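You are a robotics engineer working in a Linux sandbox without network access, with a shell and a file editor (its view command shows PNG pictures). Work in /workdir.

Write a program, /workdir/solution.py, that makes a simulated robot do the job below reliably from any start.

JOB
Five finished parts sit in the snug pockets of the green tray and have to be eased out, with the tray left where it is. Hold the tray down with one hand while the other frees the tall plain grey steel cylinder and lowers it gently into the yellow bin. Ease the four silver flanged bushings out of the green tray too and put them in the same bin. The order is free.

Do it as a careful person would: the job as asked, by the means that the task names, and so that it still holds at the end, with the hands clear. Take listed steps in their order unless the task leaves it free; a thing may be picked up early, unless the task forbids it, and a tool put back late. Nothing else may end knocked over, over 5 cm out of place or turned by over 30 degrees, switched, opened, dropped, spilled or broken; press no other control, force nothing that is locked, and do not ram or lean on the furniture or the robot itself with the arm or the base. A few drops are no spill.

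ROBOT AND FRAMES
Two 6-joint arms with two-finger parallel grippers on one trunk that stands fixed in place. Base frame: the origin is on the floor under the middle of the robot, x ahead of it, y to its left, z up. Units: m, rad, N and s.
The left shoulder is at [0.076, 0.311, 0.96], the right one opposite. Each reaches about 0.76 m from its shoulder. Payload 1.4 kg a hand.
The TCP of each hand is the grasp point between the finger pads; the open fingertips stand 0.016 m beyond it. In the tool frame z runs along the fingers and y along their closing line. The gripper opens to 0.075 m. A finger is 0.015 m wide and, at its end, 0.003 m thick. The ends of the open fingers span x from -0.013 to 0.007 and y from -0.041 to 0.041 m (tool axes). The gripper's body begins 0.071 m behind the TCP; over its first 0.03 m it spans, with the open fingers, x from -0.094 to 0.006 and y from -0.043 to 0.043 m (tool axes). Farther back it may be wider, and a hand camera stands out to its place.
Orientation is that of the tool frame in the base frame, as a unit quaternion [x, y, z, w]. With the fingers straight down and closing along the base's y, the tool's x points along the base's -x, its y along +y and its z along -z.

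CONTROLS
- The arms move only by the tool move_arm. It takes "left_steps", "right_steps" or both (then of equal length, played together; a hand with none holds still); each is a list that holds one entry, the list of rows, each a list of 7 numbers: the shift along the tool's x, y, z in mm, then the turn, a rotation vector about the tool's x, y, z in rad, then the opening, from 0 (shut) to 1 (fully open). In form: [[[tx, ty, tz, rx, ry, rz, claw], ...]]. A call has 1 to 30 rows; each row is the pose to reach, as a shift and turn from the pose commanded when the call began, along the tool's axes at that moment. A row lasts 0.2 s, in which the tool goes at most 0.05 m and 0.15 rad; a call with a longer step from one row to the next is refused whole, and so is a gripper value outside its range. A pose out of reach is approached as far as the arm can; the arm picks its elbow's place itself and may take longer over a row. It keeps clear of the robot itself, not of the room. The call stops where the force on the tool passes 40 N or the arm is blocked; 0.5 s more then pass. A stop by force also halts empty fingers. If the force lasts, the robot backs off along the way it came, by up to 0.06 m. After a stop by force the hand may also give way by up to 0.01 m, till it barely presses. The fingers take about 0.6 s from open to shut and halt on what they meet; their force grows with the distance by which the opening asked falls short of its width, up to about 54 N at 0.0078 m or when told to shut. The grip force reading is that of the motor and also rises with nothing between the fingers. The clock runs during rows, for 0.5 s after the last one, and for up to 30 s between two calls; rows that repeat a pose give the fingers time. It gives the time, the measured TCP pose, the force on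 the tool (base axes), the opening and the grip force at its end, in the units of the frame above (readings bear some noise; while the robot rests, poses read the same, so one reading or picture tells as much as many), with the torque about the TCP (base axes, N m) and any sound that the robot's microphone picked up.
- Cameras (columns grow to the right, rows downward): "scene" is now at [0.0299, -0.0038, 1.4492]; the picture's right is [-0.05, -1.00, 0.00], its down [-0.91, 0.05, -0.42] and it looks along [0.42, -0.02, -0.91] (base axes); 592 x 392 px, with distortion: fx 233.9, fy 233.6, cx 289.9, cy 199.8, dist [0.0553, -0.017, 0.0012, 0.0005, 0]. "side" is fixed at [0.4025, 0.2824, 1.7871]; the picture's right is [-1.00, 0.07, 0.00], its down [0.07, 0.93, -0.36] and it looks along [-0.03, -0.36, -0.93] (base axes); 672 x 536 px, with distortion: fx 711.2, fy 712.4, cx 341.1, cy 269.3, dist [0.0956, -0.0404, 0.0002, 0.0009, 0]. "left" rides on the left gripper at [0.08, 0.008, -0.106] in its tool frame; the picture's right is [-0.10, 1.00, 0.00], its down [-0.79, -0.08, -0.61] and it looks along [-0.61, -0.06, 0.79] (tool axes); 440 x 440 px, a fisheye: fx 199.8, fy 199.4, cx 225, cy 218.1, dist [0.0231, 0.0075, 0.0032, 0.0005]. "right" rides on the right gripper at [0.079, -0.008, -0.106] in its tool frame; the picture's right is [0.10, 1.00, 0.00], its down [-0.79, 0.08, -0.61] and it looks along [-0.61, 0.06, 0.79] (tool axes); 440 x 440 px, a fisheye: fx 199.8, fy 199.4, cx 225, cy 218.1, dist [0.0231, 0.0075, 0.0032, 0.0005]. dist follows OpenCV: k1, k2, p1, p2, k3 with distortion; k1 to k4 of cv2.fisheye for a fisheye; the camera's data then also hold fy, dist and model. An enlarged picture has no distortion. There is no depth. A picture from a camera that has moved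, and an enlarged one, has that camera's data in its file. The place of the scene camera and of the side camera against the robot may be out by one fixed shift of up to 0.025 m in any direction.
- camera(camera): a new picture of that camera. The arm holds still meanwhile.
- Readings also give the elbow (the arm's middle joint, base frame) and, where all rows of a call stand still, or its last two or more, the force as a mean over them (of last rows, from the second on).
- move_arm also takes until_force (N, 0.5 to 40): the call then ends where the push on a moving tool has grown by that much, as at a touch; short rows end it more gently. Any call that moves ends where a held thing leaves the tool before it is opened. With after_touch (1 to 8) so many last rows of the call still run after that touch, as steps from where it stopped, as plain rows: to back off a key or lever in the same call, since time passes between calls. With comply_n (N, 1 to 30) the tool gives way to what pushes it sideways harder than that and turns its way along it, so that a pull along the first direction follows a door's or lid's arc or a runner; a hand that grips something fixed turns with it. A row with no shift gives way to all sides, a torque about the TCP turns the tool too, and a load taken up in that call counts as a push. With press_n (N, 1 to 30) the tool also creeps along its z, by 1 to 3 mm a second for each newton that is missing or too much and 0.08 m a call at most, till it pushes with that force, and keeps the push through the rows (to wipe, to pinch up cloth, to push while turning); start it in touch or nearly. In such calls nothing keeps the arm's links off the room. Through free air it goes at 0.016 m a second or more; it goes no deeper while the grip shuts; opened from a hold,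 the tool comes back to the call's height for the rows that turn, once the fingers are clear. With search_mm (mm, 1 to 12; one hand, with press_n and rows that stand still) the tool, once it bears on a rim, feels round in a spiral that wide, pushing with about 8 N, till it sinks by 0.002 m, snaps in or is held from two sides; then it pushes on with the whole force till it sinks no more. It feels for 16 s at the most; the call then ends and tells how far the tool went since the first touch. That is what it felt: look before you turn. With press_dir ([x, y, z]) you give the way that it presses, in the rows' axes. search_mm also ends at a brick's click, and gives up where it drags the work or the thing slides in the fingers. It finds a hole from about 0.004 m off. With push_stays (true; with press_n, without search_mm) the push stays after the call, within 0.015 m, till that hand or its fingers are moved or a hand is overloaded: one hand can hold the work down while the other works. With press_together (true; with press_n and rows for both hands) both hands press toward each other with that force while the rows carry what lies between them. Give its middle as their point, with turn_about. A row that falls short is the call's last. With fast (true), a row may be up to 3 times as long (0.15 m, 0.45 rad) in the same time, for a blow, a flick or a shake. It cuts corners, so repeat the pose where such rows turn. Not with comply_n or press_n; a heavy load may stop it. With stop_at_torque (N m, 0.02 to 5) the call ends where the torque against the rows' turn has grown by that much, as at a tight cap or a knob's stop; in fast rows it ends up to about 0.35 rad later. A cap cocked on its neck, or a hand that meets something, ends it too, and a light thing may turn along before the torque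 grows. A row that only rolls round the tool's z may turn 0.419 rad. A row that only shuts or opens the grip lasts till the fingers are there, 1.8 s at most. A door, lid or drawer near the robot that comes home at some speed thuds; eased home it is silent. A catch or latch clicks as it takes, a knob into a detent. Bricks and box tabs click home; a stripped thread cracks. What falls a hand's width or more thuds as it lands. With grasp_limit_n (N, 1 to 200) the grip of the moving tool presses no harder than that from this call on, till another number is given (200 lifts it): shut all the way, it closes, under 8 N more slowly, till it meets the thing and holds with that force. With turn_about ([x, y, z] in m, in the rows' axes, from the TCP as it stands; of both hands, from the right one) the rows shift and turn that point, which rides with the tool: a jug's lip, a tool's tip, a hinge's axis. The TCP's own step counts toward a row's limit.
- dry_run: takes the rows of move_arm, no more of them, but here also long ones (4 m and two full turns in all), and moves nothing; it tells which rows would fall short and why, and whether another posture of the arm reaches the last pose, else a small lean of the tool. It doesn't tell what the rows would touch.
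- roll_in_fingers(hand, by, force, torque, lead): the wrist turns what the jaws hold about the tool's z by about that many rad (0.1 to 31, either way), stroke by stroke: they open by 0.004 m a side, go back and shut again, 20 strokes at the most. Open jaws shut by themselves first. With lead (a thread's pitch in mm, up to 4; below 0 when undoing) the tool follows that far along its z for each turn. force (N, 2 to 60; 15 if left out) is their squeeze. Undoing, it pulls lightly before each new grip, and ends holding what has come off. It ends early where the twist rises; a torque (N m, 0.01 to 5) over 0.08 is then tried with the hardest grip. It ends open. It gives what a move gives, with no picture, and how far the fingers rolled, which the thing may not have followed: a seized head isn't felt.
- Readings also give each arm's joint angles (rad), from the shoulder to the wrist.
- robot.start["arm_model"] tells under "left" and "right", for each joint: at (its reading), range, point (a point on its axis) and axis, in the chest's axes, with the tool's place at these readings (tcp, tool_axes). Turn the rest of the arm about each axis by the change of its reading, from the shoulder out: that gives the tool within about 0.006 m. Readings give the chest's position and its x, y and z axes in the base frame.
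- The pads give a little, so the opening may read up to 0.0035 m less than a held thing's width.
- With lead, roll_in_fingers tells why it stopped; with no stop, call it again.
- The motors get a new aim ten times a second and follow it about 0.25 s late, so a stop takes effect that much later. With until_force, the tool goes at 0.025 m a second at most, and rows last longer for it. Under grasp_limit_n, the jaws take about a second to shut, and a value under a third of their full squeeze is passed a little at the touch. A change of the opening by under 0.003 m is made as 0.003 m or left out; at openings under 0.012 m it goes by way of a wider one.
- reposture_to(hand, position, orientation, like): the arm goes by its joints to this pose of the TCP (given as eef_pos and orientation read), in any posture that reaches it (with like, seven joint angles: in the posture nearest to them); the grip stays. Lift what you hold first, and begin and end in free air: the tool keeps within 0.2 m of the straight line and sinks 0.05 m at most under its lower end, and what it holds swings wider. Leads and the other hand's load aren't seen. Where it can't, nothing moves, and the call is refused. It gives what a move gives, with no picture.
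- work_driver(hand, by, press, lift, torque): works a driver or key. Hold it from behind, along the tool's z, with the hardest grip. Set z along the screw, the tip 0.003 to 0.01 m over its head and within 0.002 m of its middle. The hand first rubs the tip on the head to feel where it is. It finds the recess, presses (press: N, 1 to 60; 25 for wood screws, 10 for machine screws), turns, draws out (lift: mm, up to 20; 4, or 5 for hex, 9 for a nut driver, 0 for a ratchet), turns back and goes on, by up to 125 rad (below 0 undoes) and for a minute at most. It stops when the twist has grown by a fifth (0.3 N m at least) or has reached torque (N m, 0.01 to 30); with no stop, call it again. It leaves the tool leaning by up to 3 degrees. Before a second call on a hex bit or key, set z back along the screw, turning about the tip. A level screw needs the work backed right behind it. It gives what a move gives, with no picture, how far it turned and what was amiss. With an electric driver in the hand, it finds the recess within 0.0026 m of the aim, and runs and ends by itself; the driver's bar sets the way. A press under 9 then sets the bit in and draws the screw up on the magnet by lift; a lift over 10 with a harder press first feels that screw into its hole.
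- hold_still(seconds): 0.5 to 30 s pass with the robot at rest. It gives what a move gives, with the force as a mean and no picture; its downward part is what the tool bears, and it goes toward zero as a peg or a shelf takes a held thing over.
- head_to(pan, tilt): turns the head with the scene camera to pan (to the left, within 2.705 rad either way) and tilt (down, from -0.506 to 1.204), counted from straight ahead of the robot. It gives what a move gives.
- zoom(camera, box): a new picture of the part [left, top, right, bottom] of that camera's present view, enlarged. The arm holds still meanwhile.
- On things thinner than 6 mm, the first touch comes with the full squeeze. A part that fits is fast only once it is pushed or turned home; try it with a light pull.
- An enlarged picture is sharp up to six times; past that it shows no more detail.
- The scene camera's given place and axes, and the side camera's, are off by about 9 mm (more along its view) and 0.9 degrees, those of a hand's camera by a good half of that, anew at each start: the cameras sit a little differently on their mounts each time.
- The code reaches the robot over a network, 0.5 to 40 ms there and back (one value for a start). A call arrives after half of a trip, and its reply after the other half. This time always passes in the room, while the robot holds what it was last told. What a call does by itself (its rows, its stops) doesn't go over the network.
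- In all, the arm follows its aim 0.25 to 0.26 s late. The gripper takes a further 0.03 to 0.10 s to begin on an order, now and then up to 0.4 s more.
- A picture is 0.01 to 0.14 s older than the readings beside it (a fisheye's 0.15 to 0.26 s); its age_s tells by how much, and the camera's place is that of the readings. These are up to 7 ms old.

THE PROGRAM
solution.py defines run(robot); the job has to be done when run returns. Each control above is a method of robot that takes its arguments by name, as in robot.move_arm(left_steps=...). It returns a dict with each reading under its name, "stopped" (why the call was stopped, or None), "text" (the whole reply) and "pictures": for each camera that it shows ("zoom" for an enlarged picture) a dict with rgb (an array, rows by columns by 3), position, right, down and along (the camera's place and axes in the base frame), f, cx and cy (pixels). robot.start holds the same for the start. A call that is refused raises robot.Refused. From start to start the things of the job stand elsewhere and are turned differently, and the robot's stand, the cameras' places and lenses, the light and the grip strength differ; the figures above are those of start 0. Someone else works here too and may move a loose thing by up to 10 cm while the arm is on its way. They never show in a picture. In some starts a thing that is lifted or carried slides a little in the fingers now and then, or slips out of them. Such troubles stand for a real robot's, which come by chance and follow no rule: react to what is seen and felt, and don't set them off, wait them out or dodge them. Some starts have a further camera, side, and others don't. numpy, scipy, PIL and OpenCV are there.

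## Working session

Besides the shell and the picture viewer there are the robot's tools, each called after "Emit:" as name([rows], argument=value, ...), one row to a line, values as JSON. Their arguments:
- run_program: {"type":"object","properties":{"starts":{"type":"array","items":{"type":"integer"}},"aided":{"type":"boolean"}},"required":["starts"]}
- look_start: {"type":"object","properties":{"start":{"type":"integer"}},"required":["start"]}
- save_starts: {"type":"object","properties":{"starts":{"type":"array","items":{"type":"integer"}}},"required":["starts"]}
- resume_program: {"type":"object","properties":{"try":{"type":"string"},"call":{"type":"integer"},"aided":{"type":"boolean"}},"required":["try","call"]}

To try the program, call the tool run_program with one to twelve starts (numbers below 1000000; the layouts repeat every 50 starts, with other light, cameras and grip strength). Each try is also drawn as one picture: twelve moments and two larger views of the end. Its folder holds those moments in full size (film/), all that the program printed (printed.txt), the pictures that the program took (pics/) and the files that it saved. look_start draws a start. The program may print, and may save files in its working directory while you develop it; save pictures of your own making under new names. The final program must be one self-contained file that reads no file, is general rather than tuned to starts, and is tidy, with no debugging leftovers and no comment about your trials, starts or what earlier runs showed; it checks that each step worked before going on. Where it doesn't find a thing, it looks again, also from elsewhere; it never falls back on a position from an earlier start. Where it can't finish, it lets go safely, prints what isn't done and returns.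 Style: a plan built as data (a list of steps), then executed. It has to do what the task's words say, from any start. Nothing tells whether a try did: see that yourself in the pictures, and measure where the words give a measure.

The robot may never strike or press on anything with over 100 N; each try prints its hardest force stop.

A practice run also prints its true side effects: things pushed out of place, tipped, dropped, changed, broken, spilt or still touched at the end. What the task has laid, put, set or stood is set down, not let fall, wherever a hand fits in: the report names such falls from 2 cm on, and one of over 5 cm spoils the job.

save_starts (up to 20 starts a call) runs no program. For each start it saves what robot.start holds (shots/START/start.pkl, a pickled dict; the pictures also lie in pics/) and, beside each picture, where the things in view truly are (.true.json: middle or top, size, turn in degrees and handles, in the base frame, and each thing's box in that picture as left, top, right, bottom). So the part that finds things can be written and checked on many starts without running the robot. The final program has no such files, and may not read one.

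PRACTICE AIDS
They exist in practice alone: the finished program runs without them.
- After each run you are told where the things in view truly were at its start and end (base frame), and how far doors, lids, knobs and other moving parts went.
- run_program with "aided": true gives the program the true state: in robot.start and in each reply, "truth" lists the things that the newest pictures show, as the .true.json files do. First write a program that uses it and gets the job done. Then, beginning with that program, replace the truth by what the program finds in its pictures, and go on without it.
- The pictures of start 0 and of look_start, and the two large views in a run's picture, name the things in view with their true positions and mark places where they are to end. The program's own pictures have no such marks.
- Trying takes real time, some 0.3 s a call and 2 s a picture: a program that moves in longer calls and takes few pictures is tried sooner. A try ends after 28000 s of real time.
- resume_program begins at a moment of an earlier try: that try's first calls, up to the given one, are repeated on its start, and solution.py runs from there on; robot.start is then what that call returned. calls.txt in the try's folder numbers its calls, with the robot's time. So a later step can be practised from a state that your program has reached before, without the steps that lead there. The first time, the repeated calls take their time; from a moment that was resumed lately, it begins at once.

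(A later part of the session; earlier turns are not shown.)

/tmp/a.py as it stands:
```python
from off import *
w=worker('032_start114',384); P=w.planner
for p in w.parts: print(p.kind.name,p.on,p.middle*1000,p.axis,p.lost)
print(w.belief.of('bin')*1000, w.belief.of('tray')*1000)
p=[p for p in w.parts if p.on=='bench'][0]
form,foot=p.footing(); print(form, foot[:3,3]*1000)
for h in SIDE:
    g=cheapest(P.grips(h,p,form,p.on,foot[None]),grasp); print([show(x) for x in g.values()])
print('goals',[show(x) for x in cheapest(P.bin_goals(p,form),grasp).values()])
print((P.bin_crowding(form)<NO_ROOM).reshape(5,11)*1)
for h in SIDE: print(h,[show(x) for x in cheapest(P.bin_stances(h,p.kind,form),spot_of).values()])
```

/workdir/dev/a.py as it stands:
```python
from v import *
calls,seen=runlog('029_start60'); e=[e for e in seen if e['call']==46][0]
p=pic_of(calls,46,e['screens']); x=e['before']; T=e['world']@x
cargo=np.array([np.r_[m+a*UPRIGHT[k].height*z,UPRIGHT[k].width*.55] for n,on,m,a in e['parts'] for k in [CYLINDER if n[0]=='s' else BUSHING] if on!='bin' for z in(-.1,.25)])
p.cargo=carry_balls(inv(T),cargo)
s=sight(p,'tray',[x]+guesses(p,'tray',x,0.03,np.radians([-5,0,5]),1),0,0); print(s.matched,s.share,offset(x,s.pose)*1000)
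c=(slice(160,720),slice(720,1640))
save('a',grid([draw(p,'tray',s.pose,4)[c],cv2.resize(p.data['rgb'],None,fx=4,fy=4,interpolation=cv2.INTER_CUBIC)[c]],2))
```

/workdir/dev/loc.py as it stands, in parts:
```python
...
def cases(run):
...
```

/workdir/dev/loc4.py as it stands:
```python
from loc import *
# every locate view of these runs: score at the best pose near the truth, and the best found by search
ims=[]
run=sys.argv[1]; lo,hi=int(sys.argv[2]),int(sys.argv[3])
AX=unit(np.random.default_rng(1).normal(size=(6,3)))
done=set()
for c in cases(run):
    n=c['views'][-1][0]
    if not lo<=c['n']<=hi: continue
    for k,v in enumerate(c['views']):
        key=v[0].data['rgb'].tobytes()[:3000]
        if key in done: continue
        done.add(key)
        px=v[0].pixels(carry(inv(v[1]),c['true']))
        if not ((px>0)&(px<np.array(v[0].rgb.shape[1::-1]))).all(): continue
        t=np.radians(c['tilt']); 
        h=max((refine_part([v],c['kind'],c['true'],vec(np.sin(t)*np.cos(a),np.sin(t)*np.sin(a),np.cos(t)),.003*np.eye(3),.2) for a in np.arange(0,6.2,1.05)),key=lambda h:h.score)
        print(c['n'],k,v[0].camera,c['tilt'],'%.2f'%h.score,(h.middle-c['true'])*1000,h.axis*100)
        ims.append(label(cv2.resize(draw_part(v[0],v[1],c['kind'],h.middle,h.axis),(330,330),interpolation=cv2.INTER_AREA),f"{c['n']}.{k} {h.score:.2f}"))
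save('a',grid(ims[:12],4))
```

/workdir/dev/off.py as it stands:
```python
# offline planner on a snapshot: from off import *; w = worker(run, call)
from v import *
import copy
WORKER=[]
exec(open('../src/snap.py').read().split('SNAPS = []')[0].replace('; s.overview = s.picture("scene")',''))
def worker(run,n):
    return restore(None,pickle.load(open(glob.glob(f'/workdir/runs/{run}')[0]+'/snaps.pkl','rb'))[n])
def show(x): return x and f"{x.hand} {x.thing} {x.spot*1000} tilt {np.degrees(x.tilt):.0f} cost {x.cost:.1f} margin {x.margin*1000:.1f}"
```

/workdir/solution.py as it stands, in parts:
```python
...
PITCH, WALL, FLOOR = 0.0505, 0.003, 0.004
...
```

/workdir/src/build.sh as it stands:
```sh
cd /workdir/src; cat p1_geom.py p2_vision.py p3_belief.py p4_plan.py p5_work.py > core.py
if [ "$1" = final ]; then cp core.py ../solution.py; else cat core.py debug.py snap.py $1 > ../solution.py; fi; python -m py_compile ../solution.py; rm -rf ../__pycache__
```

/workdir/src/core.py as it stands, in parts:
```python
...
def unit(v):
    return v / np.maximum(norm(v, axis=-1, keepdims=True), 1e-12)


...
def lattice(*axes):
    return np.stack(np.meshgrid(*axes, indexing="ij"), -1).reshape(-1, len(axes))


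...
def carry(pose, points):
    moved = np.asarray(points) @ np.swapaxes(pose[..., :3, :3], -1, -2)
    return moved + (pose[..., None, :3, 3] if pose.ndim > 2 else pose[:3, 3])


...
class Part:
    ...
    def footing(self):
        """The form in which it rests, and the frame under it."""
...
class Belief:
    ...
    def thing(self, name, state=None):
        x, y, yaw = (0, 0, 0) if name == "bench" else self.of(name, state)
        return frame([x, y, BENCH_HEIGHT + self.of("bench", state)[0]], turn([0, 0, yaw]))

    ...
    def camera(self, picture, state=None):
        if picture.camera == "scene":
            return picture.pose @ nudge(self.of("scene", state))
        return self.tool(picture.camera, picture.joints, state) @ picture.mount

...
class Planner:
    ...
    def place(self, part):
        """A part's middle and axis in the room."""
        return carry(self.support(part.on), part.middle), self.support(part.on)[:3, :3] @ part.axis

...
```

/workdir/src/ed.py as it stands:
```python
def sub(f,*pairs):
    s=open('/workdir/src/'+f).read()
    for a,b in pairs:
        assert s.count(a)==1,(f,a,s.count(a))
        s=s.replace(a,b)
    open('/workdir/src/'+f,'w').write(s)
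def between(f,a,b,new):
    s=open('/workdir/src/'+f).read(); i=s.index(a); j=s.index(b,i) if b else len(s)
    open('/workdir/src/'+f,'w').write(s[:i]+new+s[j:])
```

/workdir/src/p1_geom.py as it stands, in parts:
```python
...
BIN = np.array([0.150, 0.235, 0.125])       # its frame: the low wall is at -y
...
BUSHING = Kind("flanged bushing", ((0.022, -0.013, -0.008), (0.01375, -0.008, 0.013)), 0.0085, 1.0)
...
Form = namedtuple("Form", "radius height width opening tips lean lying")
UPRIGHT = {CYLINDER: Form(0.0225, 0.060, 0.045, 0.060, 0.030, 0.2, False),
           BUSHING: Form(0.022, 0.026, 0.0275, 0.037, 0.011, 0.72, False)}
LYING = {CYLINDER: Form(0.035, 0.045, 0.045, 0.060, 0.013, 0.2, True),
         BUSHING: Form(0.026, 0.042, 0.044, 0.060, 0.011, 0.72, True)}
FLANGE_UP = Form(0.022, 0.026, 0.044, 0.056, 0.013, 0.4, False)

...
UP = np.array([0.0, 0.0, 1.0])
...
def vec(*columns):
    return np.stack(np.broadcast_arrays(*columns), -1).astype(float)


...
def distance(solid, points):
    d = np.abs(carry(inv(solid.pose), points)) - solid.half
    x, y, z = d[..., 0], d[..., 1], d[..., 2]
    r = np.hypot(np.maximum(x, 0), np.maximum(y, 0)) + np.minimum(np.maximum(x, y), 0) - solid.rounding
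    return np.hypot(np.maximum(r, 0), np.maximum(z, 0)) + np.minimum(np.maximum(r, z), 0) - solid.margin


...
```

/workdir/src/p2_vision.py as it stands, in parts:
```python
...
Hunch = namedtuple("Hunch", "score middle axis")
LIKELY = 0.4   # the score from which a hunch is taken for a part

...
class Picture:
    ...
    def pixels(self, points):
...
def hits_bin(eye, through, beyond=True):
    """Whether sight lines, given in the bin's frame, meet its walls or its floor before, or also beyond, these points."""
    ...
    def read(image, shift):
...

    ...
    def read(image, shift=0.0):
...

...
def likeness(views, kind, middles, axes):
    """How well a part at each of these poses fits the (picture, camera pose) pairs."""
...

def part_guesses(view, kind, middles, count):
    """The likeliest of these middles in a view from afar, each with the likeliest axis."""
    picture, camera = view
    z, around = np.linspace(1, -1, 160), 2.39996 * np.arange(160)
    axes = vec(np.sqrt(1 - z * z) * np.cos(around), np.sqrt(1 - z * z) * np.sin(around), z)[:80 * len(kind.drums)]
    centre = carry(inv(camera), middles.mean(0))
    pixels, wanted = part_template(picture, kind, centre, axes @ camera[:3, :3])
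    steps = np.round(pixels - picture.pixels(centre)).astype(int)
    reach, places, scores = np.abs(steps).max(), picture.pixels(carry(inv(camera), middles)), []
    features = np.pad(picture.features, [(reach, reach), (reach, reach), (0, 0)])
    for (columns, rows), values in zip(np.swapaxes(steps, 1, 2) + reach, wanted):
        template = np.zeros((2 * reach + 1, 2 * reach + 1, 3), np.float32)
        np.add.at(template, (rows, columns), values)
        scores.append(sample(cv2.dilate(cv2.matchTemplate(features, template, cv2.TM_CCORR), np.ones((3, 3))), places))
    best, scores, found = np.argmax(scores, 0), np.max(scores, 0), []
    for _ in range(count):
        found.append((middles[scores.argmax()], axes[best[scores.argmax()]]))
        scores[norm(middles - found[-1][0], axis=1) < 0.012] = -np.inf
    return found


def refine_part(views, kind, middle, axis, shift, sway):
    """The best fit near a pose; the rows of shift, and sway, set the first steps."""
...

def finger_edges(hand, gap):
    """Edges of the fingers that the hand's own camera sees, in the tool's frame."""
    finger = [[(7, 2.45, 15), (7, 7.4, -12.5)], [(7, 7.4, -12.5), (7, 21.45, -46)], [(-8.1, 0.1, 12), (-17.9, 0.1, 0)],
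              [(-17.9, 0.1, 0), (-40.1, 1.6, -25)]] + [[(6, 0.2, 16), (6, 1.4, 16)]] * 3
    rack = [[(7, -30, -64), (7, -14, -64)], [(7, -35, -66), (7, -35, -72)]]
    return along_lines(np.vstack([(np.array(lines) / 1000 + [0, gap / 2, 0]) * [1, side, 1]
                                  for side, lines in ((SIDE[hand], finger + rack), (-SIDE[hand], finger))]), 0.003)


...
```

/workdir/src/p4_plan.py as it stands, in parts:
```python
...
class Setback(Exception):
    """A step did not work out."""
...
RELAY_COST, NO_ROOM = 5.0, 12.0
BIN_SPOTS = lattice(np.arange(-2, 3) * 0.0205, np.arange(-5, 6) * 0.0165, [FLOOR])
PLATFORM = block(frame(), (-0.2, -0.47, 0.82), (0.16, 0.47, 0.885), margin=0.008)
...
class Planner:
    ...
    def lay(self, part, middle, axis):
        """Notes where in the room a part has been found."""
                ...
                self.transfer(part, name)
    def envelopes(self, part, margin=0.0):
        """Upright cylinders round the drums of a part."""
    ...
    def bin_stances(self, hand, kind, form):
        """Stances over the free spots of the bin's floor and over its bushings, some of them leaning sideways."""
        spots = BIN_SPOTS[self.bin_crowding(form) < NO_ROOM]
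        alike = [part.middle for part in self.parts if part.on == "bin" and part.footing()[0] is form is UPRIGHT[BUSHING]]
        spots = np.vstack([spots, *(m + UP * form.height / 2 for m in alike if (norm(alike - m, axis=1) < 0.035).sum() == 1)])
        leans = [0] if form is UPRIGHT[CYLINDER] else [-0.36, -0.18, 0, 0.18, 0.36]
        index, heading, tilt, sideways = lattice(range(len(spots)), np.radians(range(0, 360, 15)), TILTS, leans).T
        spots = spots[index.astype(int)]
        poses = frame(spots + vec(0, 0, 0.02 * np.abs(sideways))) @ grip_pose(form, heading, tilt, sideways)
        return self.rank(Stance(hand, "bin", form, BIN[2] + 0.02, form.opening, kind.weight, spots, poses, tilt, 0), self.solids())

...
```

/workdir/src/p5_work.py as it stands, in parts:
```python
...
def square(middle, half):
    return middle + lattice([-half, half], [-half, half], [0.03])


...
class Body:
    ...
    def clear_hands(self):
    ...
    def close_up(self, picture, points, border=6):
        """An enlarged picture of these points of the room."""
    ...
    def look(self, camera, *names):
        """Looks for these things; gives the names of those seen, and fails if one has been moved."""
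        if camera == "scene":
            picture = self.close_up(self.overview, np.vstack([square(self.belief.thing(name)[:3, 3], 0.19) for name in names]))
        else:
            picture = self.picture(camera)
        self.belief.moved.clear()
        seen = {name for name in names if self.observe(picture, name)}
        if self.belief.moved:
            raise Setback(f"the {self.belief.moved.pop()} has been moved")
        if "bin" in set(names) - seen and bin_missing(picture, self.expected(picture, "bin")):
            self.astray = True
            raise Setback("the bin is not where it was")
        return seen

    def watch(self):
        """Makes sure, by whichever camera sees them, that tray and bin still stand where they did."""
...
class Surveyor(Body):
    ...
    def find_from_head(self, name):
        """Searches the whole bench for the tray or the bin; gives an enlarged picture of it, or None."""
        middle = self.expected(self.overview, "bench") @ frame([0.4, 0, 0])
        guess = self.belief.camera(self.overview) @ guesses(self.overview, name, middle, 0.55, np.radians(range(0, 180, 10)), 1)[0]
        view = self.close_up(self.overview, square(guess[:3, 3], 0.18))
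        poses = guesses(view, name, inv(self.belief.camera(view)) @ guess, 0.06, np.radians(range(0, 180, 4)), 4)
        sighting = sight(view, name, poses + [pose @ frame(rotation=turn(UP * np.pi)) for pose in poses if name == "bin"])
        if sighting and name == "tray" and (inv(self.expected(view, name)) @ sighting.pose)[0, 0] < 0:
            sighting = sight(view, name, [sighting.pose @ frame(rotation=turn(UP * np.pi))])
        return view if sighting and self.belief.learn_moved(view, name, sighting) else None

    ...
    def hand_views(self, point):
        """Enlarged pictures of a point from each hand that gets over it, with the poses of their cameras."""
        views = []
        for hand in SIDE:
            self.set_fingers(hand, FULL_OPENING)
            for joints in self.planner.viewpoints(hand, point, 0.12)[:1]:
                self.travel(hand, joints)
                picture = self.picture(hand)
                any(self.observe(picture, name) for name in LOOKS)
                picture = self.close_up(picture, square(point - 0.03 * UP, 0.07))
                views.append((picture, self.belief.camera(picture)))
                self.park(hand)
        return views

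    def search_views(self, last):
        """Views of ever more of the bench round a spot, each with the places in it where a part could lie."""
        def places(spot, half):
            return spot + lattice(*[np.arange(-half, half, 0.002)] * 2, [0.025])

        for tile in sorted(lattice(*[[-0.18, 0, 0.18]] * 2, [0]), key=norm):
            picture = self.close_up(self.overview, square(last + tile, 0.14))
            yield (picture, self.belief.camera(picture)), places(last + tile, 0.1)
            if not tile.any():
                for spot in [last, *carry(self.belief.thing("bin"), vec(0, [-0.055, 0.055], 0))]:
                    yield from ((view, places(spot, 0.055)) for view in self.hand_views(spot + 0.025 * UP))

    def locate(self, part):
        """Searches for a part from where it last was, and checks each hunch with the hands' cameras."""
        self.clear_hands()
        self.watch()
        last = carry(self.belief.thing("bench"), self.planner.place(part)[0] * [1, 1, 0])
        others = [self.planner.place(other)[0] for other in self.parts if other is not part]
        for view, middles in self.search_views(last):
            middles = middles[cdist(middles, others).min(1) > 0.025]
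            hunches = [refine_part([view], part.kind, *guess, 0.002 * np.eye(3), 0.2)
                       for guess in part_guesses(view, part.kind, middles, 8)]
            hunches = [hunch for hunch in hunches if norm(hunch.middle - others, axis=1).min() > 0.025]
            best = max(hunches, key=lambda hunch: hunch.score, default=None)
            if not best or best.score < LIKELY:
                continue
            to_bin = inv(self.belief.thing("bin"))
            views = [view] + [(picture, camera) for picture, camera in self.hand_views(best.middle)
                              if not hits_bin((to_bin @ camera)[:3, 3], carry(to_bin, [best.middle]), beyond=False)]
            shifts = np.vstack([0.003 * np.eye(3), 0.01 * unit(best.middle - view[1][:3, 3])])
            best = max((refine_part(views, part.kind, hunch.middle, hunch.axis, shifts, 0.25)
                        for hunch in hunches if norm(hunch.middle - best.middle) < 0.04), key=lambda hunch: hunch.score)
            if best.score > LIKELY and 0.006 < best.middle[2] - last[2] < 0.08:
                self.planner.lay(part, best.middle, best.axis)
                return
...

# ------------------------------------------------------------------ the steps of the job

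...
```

View /workdir/view/a.png

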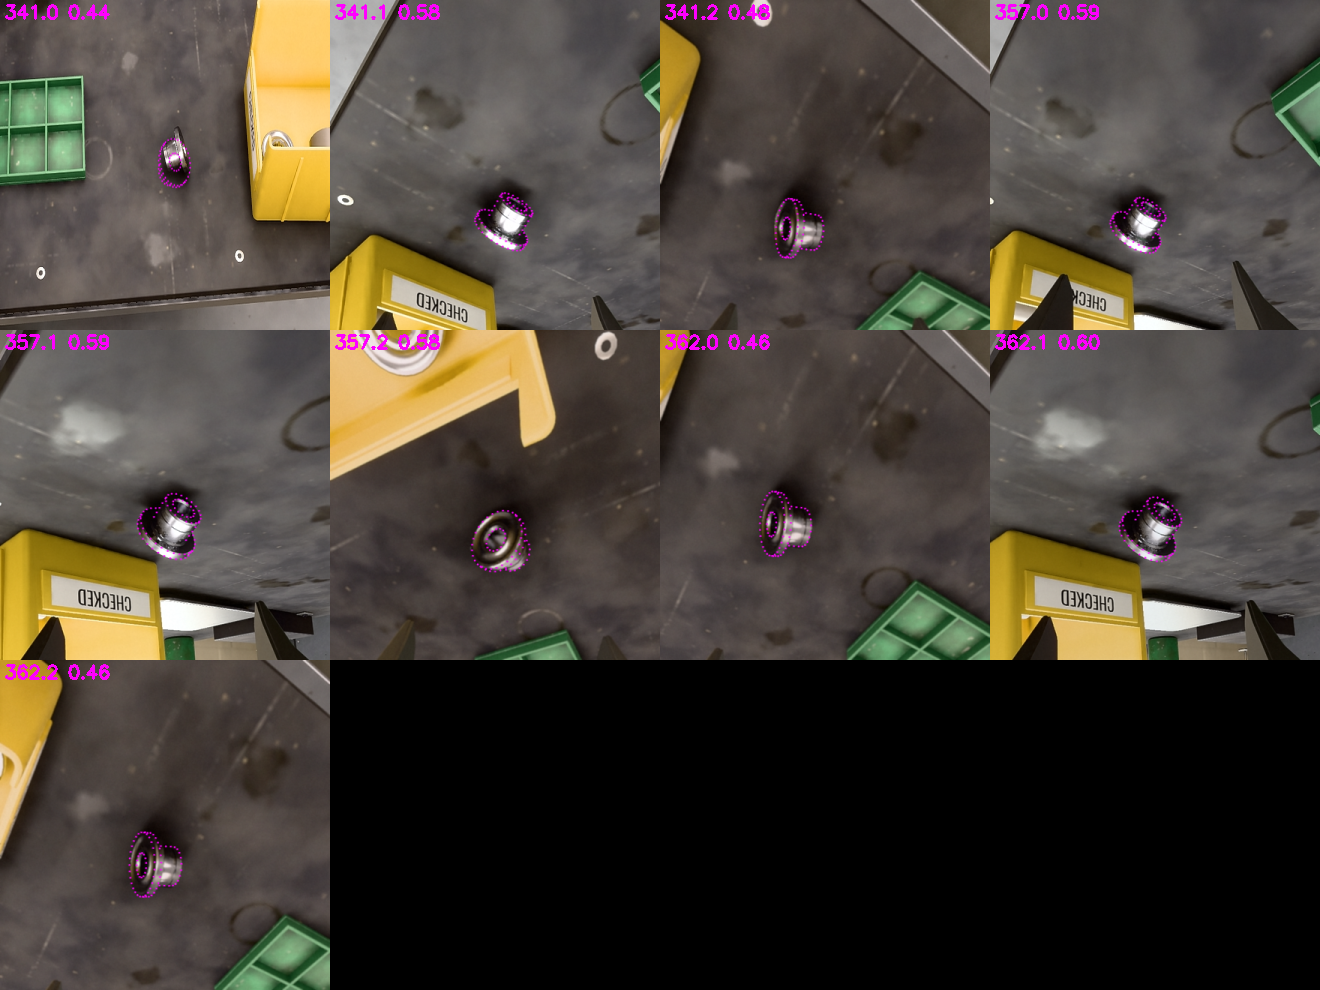

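```bash
cd /workdir/src; cat > /tmp/e.py <<'EOF'
from ed import *
sub('p2_vision.py',
('''def part_guesses(view, kind, middles, count):
    """The likeliest of these middles in a view from afar, each with the likeliest axis."""''',
'''def part_hunches(view, kind, middles, count, alike=-1.0):
    """The likeliest poses at these middles in one view; two at one spot differ in their axes by more than alike, a cosine."""'''),
('''    best, scores, found = np.argmax(scores, 0), np.max(scores, 0), []
    for _ in range(count):
        found.append((middles[scores.argmax()], axes[best[scores.argmax()]]))
        scores[norm(middles - found[-1][0], axis=1) < 0.012] = -np.inf
    return found
''','''    scores, found = np.array(scores), []
    for _ in range(count):
        axis, middle = np.unravel_index(scores.argmax(), scores.shape)
        scores[np.ix_(axes @ axes[axis] >= alike, norm(middles - middles[middle], axis=1) < 0.012)] = -np.inf
        found.append(refine_part([view], kind, middles[middle], axes[axis], 0.002 * np.eye(3), 0.2))
    return found
'''),
('''def finger_edges(hand, gap):''','''def places_round(spot, half):
    return spot + lattice(*[np.arange(-half, half, 0.002)] * 2, [0])


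def agreed_hunch(views, kind, spot):
    """The pose near a spot that fits several views best."""
    fits = []
    for view in views:
        shifts = np.vstack([0.002 * np.eye(3), 0.01 * unit(spot - view[1][:3, 3])])
        fits += [refine_part(views, kind, hunch.middle, hunch.axis, shifts, 0.15)
                 for hunch in part_hunches(view, kind, places_round(spot, 0.03), 4, alike=0.8)]
    return max(fits, key=lambda hunch: hunch.score)


def finger_edges(hand, gap):'''))
EOF
PYTHONPATH=. python /tmp/e.py; bash build.sh; cd ../dev; ls ../runs/*/loc.pkl | while read f; do [ $(stat -c %s $f) -gt 100 ] && echo -n "$(basename $(dirname $f)) "; done; echo
cat > loc5.py <<'EOF'
from loc import *
cv2.setNumThreads(1)
dice=np.random.default_rng(0)
for run in sys.argv[1:]:
    for c in cases(run):
        if len(c['views'])<2: continue
        p,cam=c['views'][-1]; px=p.pixels(carry(inv(cam),c['true']))/p.rgb.shape[1::-1]
        on=(abs(px-.5)<.22).all()
        ray=cam[:3,:3]@[(p.rgb.shape[1]/2-p.data['cx'])/p.data['f'],(p.rgb.shape[0]/2-p.data['cy'])/p.data['f'],1]
        spot=c['true']+dice.normal(0,.008,3) if on else cam[:3,3]+ray*(.74-cam[2,3])/ray[2]
        t0=time.process_time(); h=agreed_hunch(c['views'],c['kind'],spot)
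        print(run,c['n'],c['views'][-1][0].camera,c['kind'].name[0],'ON ' if on else 'off',c['tilt'],'%.0f'%np.degrees(np.arccos(h.axis[2])),'%.2f'%h.score,(h.middle-c['true'])*1000,' '.join('%.2f'%likeness([v],c['kind'],h.middle[None],h.axis[None])[0] for v in c['views']),'%.0fs'%(time.process_time()-t0),flush=True)
EOF
export OMP_NUM_THREADS=1 OPENBLAS_NUM_THREADS=1; timeout 560 python loc5.py 032_start114 > /tmp/o1.txt 2>&1 & timeout 560 python loc5.py 032_start101 032_start107 > /tmp/o2.txt 2>&1; wait; cat /tmp/o1.txt /tmp/o2.txt
```

```text
025_start0 025_start25 026_start34 026_start42 026_start62 029_start69 032_start101 032_start107 032_start114 
032_start114 70 right s ON  90 90 0.79 [ 1.3 -0.8 -0.3] 0.78 0.76 0.83 11s
032_start114 158 right f ON  0 2 0.70 [0.7 1.3 0.9] 0.69 0.63 0.79 18s
032_start114 250 right f ON  180 178 0.75 [ 1.   0.2 -0.1] 0.81 0.73 0.72 14s
032_start114 341 right f ON  112 113 0.42 [2.7 0.7 0.6] 0.36 0.57 0.34 14s
032_start114 357 right f ON  112 113 0.55 [2.6 1.6 0.4] 0.59 0.57 0.50 12s
032_start114 362 right f ON  112 114 0.48 [2.9 0.9 0.2] 0.41 0.60 0.42 16s
032_start114 424 right f ON  24 22 0.36 [-0.2  0.4  1.1] 0.41 0.38 0.29 18s
032_start114 480 right f ON  24 22 0.39 [-0.7  0.3  1.8] 0.41 0.46 0.29 18s
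032_start114 498 right f off 0 136 0.28 [-353.1 -173.   -40.9] 0.34 0.20 0.29 16s
032_start114 540 right f ON  24 22 0.39 [-0.4  0.4  1.3] 0.41 0.45 0.31 19s
032_start114 590 right f ON  24 23 0.40 [-0.3  0.4  1.2] 0.41 0.46 0.32 17s
032_start114 608 right f ON  24 22 0.37 [-0.7  0.9  1.2] 0.30 0.48 0.32 16s
032_start114 654 right f ON  24 22 0.36 [-0.8  0.1  1.6] 0.31 0.47 0.31 18s
032_start114 704 right f ON  24 22 0.42 [-0.1  0.5  0.7] 0.48 0.47 0.32 18s
032_start114 779 right f ON  112 112 0.46 [ 2.8 -0.7 -1.9] 0.36 0.53 0.49 21s
032_start114 802 right f ON  112 112 0.55 [1.2 1.3 0.2] 0.56 0.56 0.54 15s
032_start114 810 right f ON  112 111 0.44 [ 1.2  1.2 -0.2] 0.43 0.53 0.35 15s
032_start114 845 right f ON  112 112 0.45 [ 2.8 -0.6 -1.6] 0.34 0.57 0.44 24s
032_start114 864 right f ON  112 112 0.54 [1.  1.6 0.2] 0.55 0.58 0.48 14s
032_start114 871 right f ON  112 112 0.47 [ 0.8  1.6 -0.1] 0.42 0.56 0.43 12s
032_start114 911 right f ON  112 113 0.43 [ 1.8 -0.9 -1.3] 0.28 0.57 0.43 16s
032_start114 927 right f ON  112 112 0.47 [ 2.7 -0.6 -1.7] 0.38 0.57 0.48 19s
032_start114 946 right f ON  112 112 0.50 [1.1 1.5 0.2] 0.54 0.56 0.39 15s
032_start114 953 right f ON  112 112 0.50 [0.9 1.7 0.1] 0.42 0.54 0.53 22s
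032_start114 988 right f ON  112 113 0.45 [ 2.6 -0.6 -1.5] 0.34 0.55 0.45 18s
032_start114 1007 right f ON  112 112 0.51 [1.2 1.4 0.3] 0.55 0.58 0.40 19s
032_start114 1014 right f ON  112 111 0.48 [0.7 1.2 0.4] 0.43 0.53 0.49 16s
032_start114 1051 right f ON  112 113 0.45 [ 2.7 -1.5 -1.6] 0.34 0.54 0.48 18s
032_start114 1070 right f ON  112 112 0.54 [0.7 1.6 0.1] 0.54 0.54 0.53 16s
032_start101 118 right f ON  0 1 0.58 [1.3 1.1 0.5] 0.81 0.60 0.33 18s
032_start101 151 right f ON  0 1 0.72 [ 2.   0.2 -1.1] 0.80 0.69 0.68 17s
032_start101 241 right f ON  0 1 0.57 [1.8 1.1 0.8] 0.76 0.64 0.31 14s
032_start101 326 right f ON  0 2 0.75 [1.2 0.2 0.3] 0.75 0.71 0.79 14s
032_start101 416 right f ON  0 1 0.74 [ 1.5 -0.1  0.5] 0.80 0.70 0.73 16s
032_start107 111 right f ON  111 150 0.42 [-0.2 -0.  -4.2] 0.47 0.46 0.32 18s
032_start107 164 right f ON  0 4 0.68 [ 3.7  0.6 -5.2] 0.65 0.70 0.69 19s
032_start107 249 right f ON  112 112 0.47 [-1.5  0.2  1.4] 0.41 0.52 0.47 22s
032_start107 269 right f ON  112 113 0.45 [-1.4  0.3  1.5] 0.48 0.39 0.48 15s
032_start107 364 right f ON  0 2 0.74 [-0.2  0.2  0.2] 0.72 0.75 0.76 16s
032_start107 415 right f off 111 178 0.61 [-126.7  -46.2   32.3] 0.55 0.66 13s
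```

```bash
cd /workdir/dev; python loc4.py 032_start107 100 120; cat > a_.py <<'EOF'
from off import *
w=worker('032_start107',124); P=w.planner
for p in w.parts: print(p.kind.name,p.on,p.middle*1000,p.axis,p.lost, carry(inv(w.belief.thing('bin')),P.place(p)[0])*1000)
EOF
python a_.py; grep -n "INJECT\|FOUND\|SETBACK\|ROUTE\|PUT" ../runs/032*101/dbg.txt | cut -c1-200 | head -24
```

```text
111 0 scene 111 0.56 [ -1.2   0.3 -11.9] [ 18.6 -19.8 -96.2]
111 1 left 111 0.51 [ 5.4 -4.4 -6.3] [ 53.  -30.5 -79.1]
111 2 right 111 0.42 [-4.   3.9 -2.8] [-11.7   1.8 -99.3]
steel cylinder bin [  1.6 -83.   34. ] [-0.  0.  1.] False [  1.6 -83.   34. ]
flanged bushing tray [-75.8  25.2  17. ] [0. 0. 1.] False [-447.5 -160.6   17. ]
flanged bushing tray [-25.2 -25.2  17. ] [0. 0. 1.] False [-380.4 -185.2   17. ]
flanged bushing tray [-25.2  25.2  17. ] [0. 0. 1.] False [-401.6 -139.4   17. ]
flanged bushing bench [ 526.3 -254.6   14.7] [ 0.3 -0.3 -0.9] False [-91.5  12.   14.7]
24: 29 ROUTE steel cylinder tray | left tray [-75.8 -25.2   4. ] tilt 25 side 0 cost 2.4 | right tray [ 75.8 -25.2   4. ] tilt 0 side 0 cost 0.4 | right bin [ 0. 66.  4.] tilt 0 side 0 cost 1.2 8.6s
65: 54 SETBACK the right arm stopped short: stopped in row 15 (right hand): the arm was blocked; the commanded pose is now the measured one
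89: 75 PUT steel cylinder right bin [ 0. 66.  4.] tilt 0 lean 0 cost 1.1 margin 10.0 believed [ 1.8 63.1 34. ]
95: 76 ROUTE flanged bushing tray | left tray [-75.8 -25.2   4. ] tilt 35 side -25 cost 3.1 | right tray [25.2 25.2  4. ] tilt 20 side 0 cost 1.8 | right bin [-41. -33.   4.] tilt 20 side 0 cost 1.1 1
127:105 INJECT [ 0.4 -0.1  0.8] -1.0577762891462965
129:109 SETBACK the flanged bushing slipped out of the right hand
160:132 FOUND flanged bushing bench [ 443.2 -163.7  726.6] [ 443.2 -163.7   13.5] tilt 1 tray [424.7  72.6 713.1]
163:133 ROUTE flanged bushing bench | right bench [ 443.5 -163.7    0.5] tilt -10 side -1 cost 0.7 | right bin [20.5 16.5  4. ] tilt -10 side 10 cost 0.9 5.8s
176:146 SETBACK the right hand missed the flanged bushing
206:167 FOUND flanged bushing bench [ 509.3 -146.   725. ] [ 509.3 -146.    11.8] tilt 1 tray [424.8  72.5 713.2]
209:168 ROUTE flanged bushing bench | right bench [ 509.1 -145.9   -1.2] tilt 10 side 0 cost 0.4 | right bin [0. 0. 4.] tilt 10 side 0 cost 1.1 6.5s
243:200 PUT flanged bushing right bin [0. 0. 4.] tilt 10 lean 10 cost 1.1 margin 14.9 believed [ 0.3 -0.9 17. ]
247:201 ROUTE flanged bushing tray | left tray [-75.8 -25.2   4. ] tilt 52 side -45 cost 5.1 | right tray [-25.2 -25.2   4. ] tilt 20 side 0 cost 1.8 | right bin [-41. -33.   4.] tilt 20 side 0 cost 1
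275:228 INJECT [ 0.4 -0.1  0.8] -1.0237876004536806
277:232 SETBACK the flanged bushing slipped out of the right hand
305:253 FOUND flanged bushing bench [ 369.4 -161.5  726.7] [ 369.4 -161.5   13.8] tilt 1 tray [424.2  72.3 713. ]
308:254 ROUTE flanged bushing bench | right bench [ 369.4 -161.7    0.8] tilt -10 side -1 cost 2.4 | right bin [-41. -33.   4.] tilt -10 side 0 cost 1.2 4.7s
342:286 PUT flanged bushing right bin [-41. -33.   4.] tilt -10 lean 10 cost 1.2 margin 9.5 believed [-41. -33.  17.]
346:287 ROUTE flanged bushing tray | left tray [-75.8 -25.2   4. ] tilt 35 side -25 cost 3.6 | right tray [-25.2  25.2   4. ] tilt 40 side 0 cost 2.6 | right bin [ 20.5 -49.5   4. ] tilt 40 side 10 co
373:313 INJECT [ 0.4 -0.1  0.8] -1.119133631101628
375:317 SETBACK the flanged bushing slipped out of the right hand
403:338 FOUND flanged bushing bench [ 374.5 -138.9  726.3] [ 374.5 -138.9   13.3] tilt 2 tray [424.7  72.1 713. ]
406:339 ROUTE flanged bushing bench | right bench [ 374.7 -139.3    0.3] tilt -10 side -1 cost 0.6 | right bin [ 41. -33.   4.] tilt -10 side 0 cost 2.2 2.8s
441:373 PUT flanged bushing right bin [ 41. -33.   4.] tilt -10 lean 10 cost 2.2 margin 2.1 believed [ 40.5 -33.8  17. ]
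```

View /workdir/view/a.png

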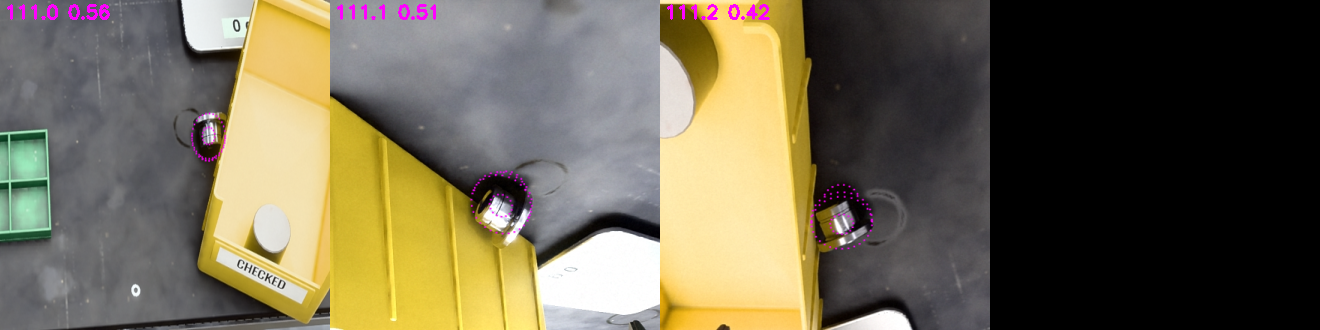

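```bash
cd /workdir/src; cat > /tmp/e.py <<'EOF'
from ed import *
sub('p2_vision.py',
('''LIKELY = 0.4   # the score from which a hunch is taken for a part''',
 '''LIKELY, AGREED = 0.4, 0.34   # the scores from which a hunch is taken for a part, in one view and in several'''))
s=open('p5_work.py').read()
a=s.index('    def search_views(self, last):'); b=s.index('# ------------------------------------------------------------------ the steps of the job')
s=s[:a]+'''    def search_views(self, last):
        """Views of ever more of the bench round a spot, each with the places in it where a part could lie."""
        for tile in sorted(lattice(*[[-0.18, 0, 0.18]] * 2, [0]), key=norm):
            picture = self.close_up(self.overview, square(last + tile, 0.14))
            yield (picture, self.belief.camera(picture)), places_round(last + tile, 0.1)
            if not tile.any():
                for spot in [last, *carry(self.belief.thing("bin"), vec(0, [-0.055, 0.055], 0.025))]:
                    yield from ((view, places_round(spot, 0.055)) for view in self.hand_views(spot))

    def locate(self, part):
        """Searches for a part from where it last was, and checks each hunch with the hands' cameras."""
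        def vacant(middles):
            return np.min([distance(solid, middles) for solid in others], axis=0) > 0.005

        self.clear_hands()
        self.watch()
        last = carry(self.belief.thing("bench"), vec(*self.planner.place(part)[0][:2], 0.025))
        others = [solid for other in self.parts if other is not part for solid in self.planner.envelopes(other)]
        for view, middles in self.search_views(last):
            hunches = [hunch for hunch in part_hunches(view, part.kind, middles[vacant(middles)], 8)
                       if hunch.score > LIKELY and vacant(hunch.middle)]
            if not hunches:
                continue
            spot, to_bin = max(hunches, key=lambda hunch: hunch.score).middle, inv(self.belief.thing("bin"))
            views = [(picture, camera) for picture, camera in self.hand_views(spot)
                     if not hits_bin((to_bin @ camera)[:3, 3], carry(to_bin, [spot]), beyond=False)]
            best = agreed_hunch([view, *views], part.kind, spot)
            if best.score > AGREED and -0.019 < best.middle[2] - last[2] < 0.055 and vacant(best.middle):
                self.planner.lay(part, best.middle, best.axis)
                return
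        raise Setback(f"the {part.kind.name} is not to be seen")


'''+s[b:]
open('p5_work.py','w').write(s)
sub('p5_work.py',
('''    return middle + lattice([-half, half], [-half, half], [0.03])''','''    return middle + lattice([-half, half], [-half, half], [0])'''),
('''square(self.belief.thing(name)[:3, 3], 0.19)''','''square(self.belief.thing(name)[:3, 3] + 0.03 * UP, 0.19)'''),
('''square(guess[:3, 3], 0.18)''','''square(guess[:3, 3] + 0.03 * UP, 0.18)'''),
('''square(point - 0.03 * UP, 0.07)''','''square(point, 0.07)'''))
sub('p1_geom.py',
('''Form(0.035, 0.045, 0.045, 0.060, 0.013, 0.2, True)''','''Form(0.035, 0.045, 0.045, 0.056, 0.013, 0.2, True)'''),
('''Form(0.026, 0.042, 0.044, 0.060, 0.011, 0.72, True)''','''Form(0.026, 0.042, 0.044, 0.053, 0.011, 0.72, True)'''),
('''Form(0.022, 0.026, 0.044, 0.056, 0.013, 0.4, False)''','''Form(0.022, 0.026, 0.044, 0.053, 0.013, 0.4, False)'''))
sub('p4_plan.py',
('''        alike = [part.middle for part in self.parts if part.on == "bin" and part.footing()[0] is form is UPRIGHT[BUSHING]]
        spots = np.vstack([spots, *(m + UP * form.height / 2 for m in alike if (norm(alike - m, axis=1) < 0.035).sum() == 1)])
''','''        tops = [part.middle + UP * UPRIGHT[kind].height / 2 for part in self.parts
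                if part.on == "bin" and part.kind is kind is BUSHING and not part.footing()[0].lying]
        spots = np.vstack([spots, *(top for top in tops if (norm(tops - top, axis=1) < 0.035).sum() == 1)])
        spots = spots[(np.abs(spots) + form.radius + 0.007 < BIN / 2)[:, :2].all(1)]
'''))
EOF
PYTHONPATH=. python /tmp/e.py; bash build.sh; cd ../dev; cp /tmp/a.py a_.py; python a_.py | tail -9 | cut -c1-700
```

```text
['right bench [ 489.6 -119.3    2.4] tilt 30 cost 0.4 margin 13.8', 'right bench [ 489.6 -119.3    2.4] tilt 20 cost 0.5 margin 14.1', 'right bench [ 489.6 -119.3    2.4] tilt 40 cost 0.5 margin 13.4', 'right bench [ 489.6 -119.3    2.4] tilt 48 cost 0.7 margin 12.9', 'right bench [ 489.6 -119.3    2.4] tilt 10 cost 0.8 margin 7.4', 'right bench [ 489.6 -119.3    2.4] tilt 55 cost 1.0 margin 12.5', 'right bench [ 489.6 -119.3    2.4] tilt 0 cost 1.1 margin 6.9', 'right bench [ 489.6 -119.3    2.4] tilt -10 cost 2.3 margin 4.5', 'right bench [ 489.6 -119.3    2.4] tilt -20 cost 5.2 margin 1.5']
goals ['right bin [-0.4 82.4 30. ] tilt -20 cost 13.5 margin 13.1', 'right bin [-0.4 82.4 30. ] tilt -10 cost 13.1 margin 13.1', 'right bin [-0.4 82.4 30. ] tilt 0 cost 13.4 margin 13.1', 'right bin [-0.4 82.4 30. ] tilt 10 cost 13.7 margin 10.8', 'right bin [-0.4 82.4 30. ] tilt 20 cost 14.7 margin 9.2', 'right bin [-0.4 82.4 30. ] tilt 30 cost 14.1 margin 7.2', 'right bin [-0.4 82.4 30. ] tilt 40 cost 14.0 margin 10.9', 'right bin [-0.4 82.4 30. ] tilt 48 cost 14.0 margin 8.4', 'right bin [-0.4 82.4 30. ] tilt 55 cost 14.1 margin 9.1']
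[[1 1 1 1 1 1 1 1 0 0 0]
 [0 0 0 0 0 0 1 1 0 0 0]
 [0 0 0 0 0 0 0 0 0 0 0]
 [0 0 0 0 0 0 0 0 0 0 0]
 [0 0 0 0 0 0 0 0 0 0 0]]
left []
right ['right bin [-0.4 82.4 30. ] tilt -10 cost 1.1 margin 13.1', 'right bin [ 18.2 -82.4  30. ] tilt -10 cost 2.7 margin 0.2', 'right bin [-41. -66.   4.] tilt 40 cost 3.7 margin 0.9', 'right bin [-41.  -49.5   4. ] tilt 40 cost 3.8 margin -0.5']
```

```bash
cd /workdir/src; cat > /tmp/e.py <<'EOF'
from ed import *
sub('p4_plan.py',('''np.arange(-5, 6) * 0.0165, [FLOOR])''','''np.linspace(-0.084, 0.079, 11), [FLOOR])'''))
EOF
PYTHONPATH=. python /tmp/e.py; bash build.sh; grep -c INJECT ../solution.py
```

```text
0
```

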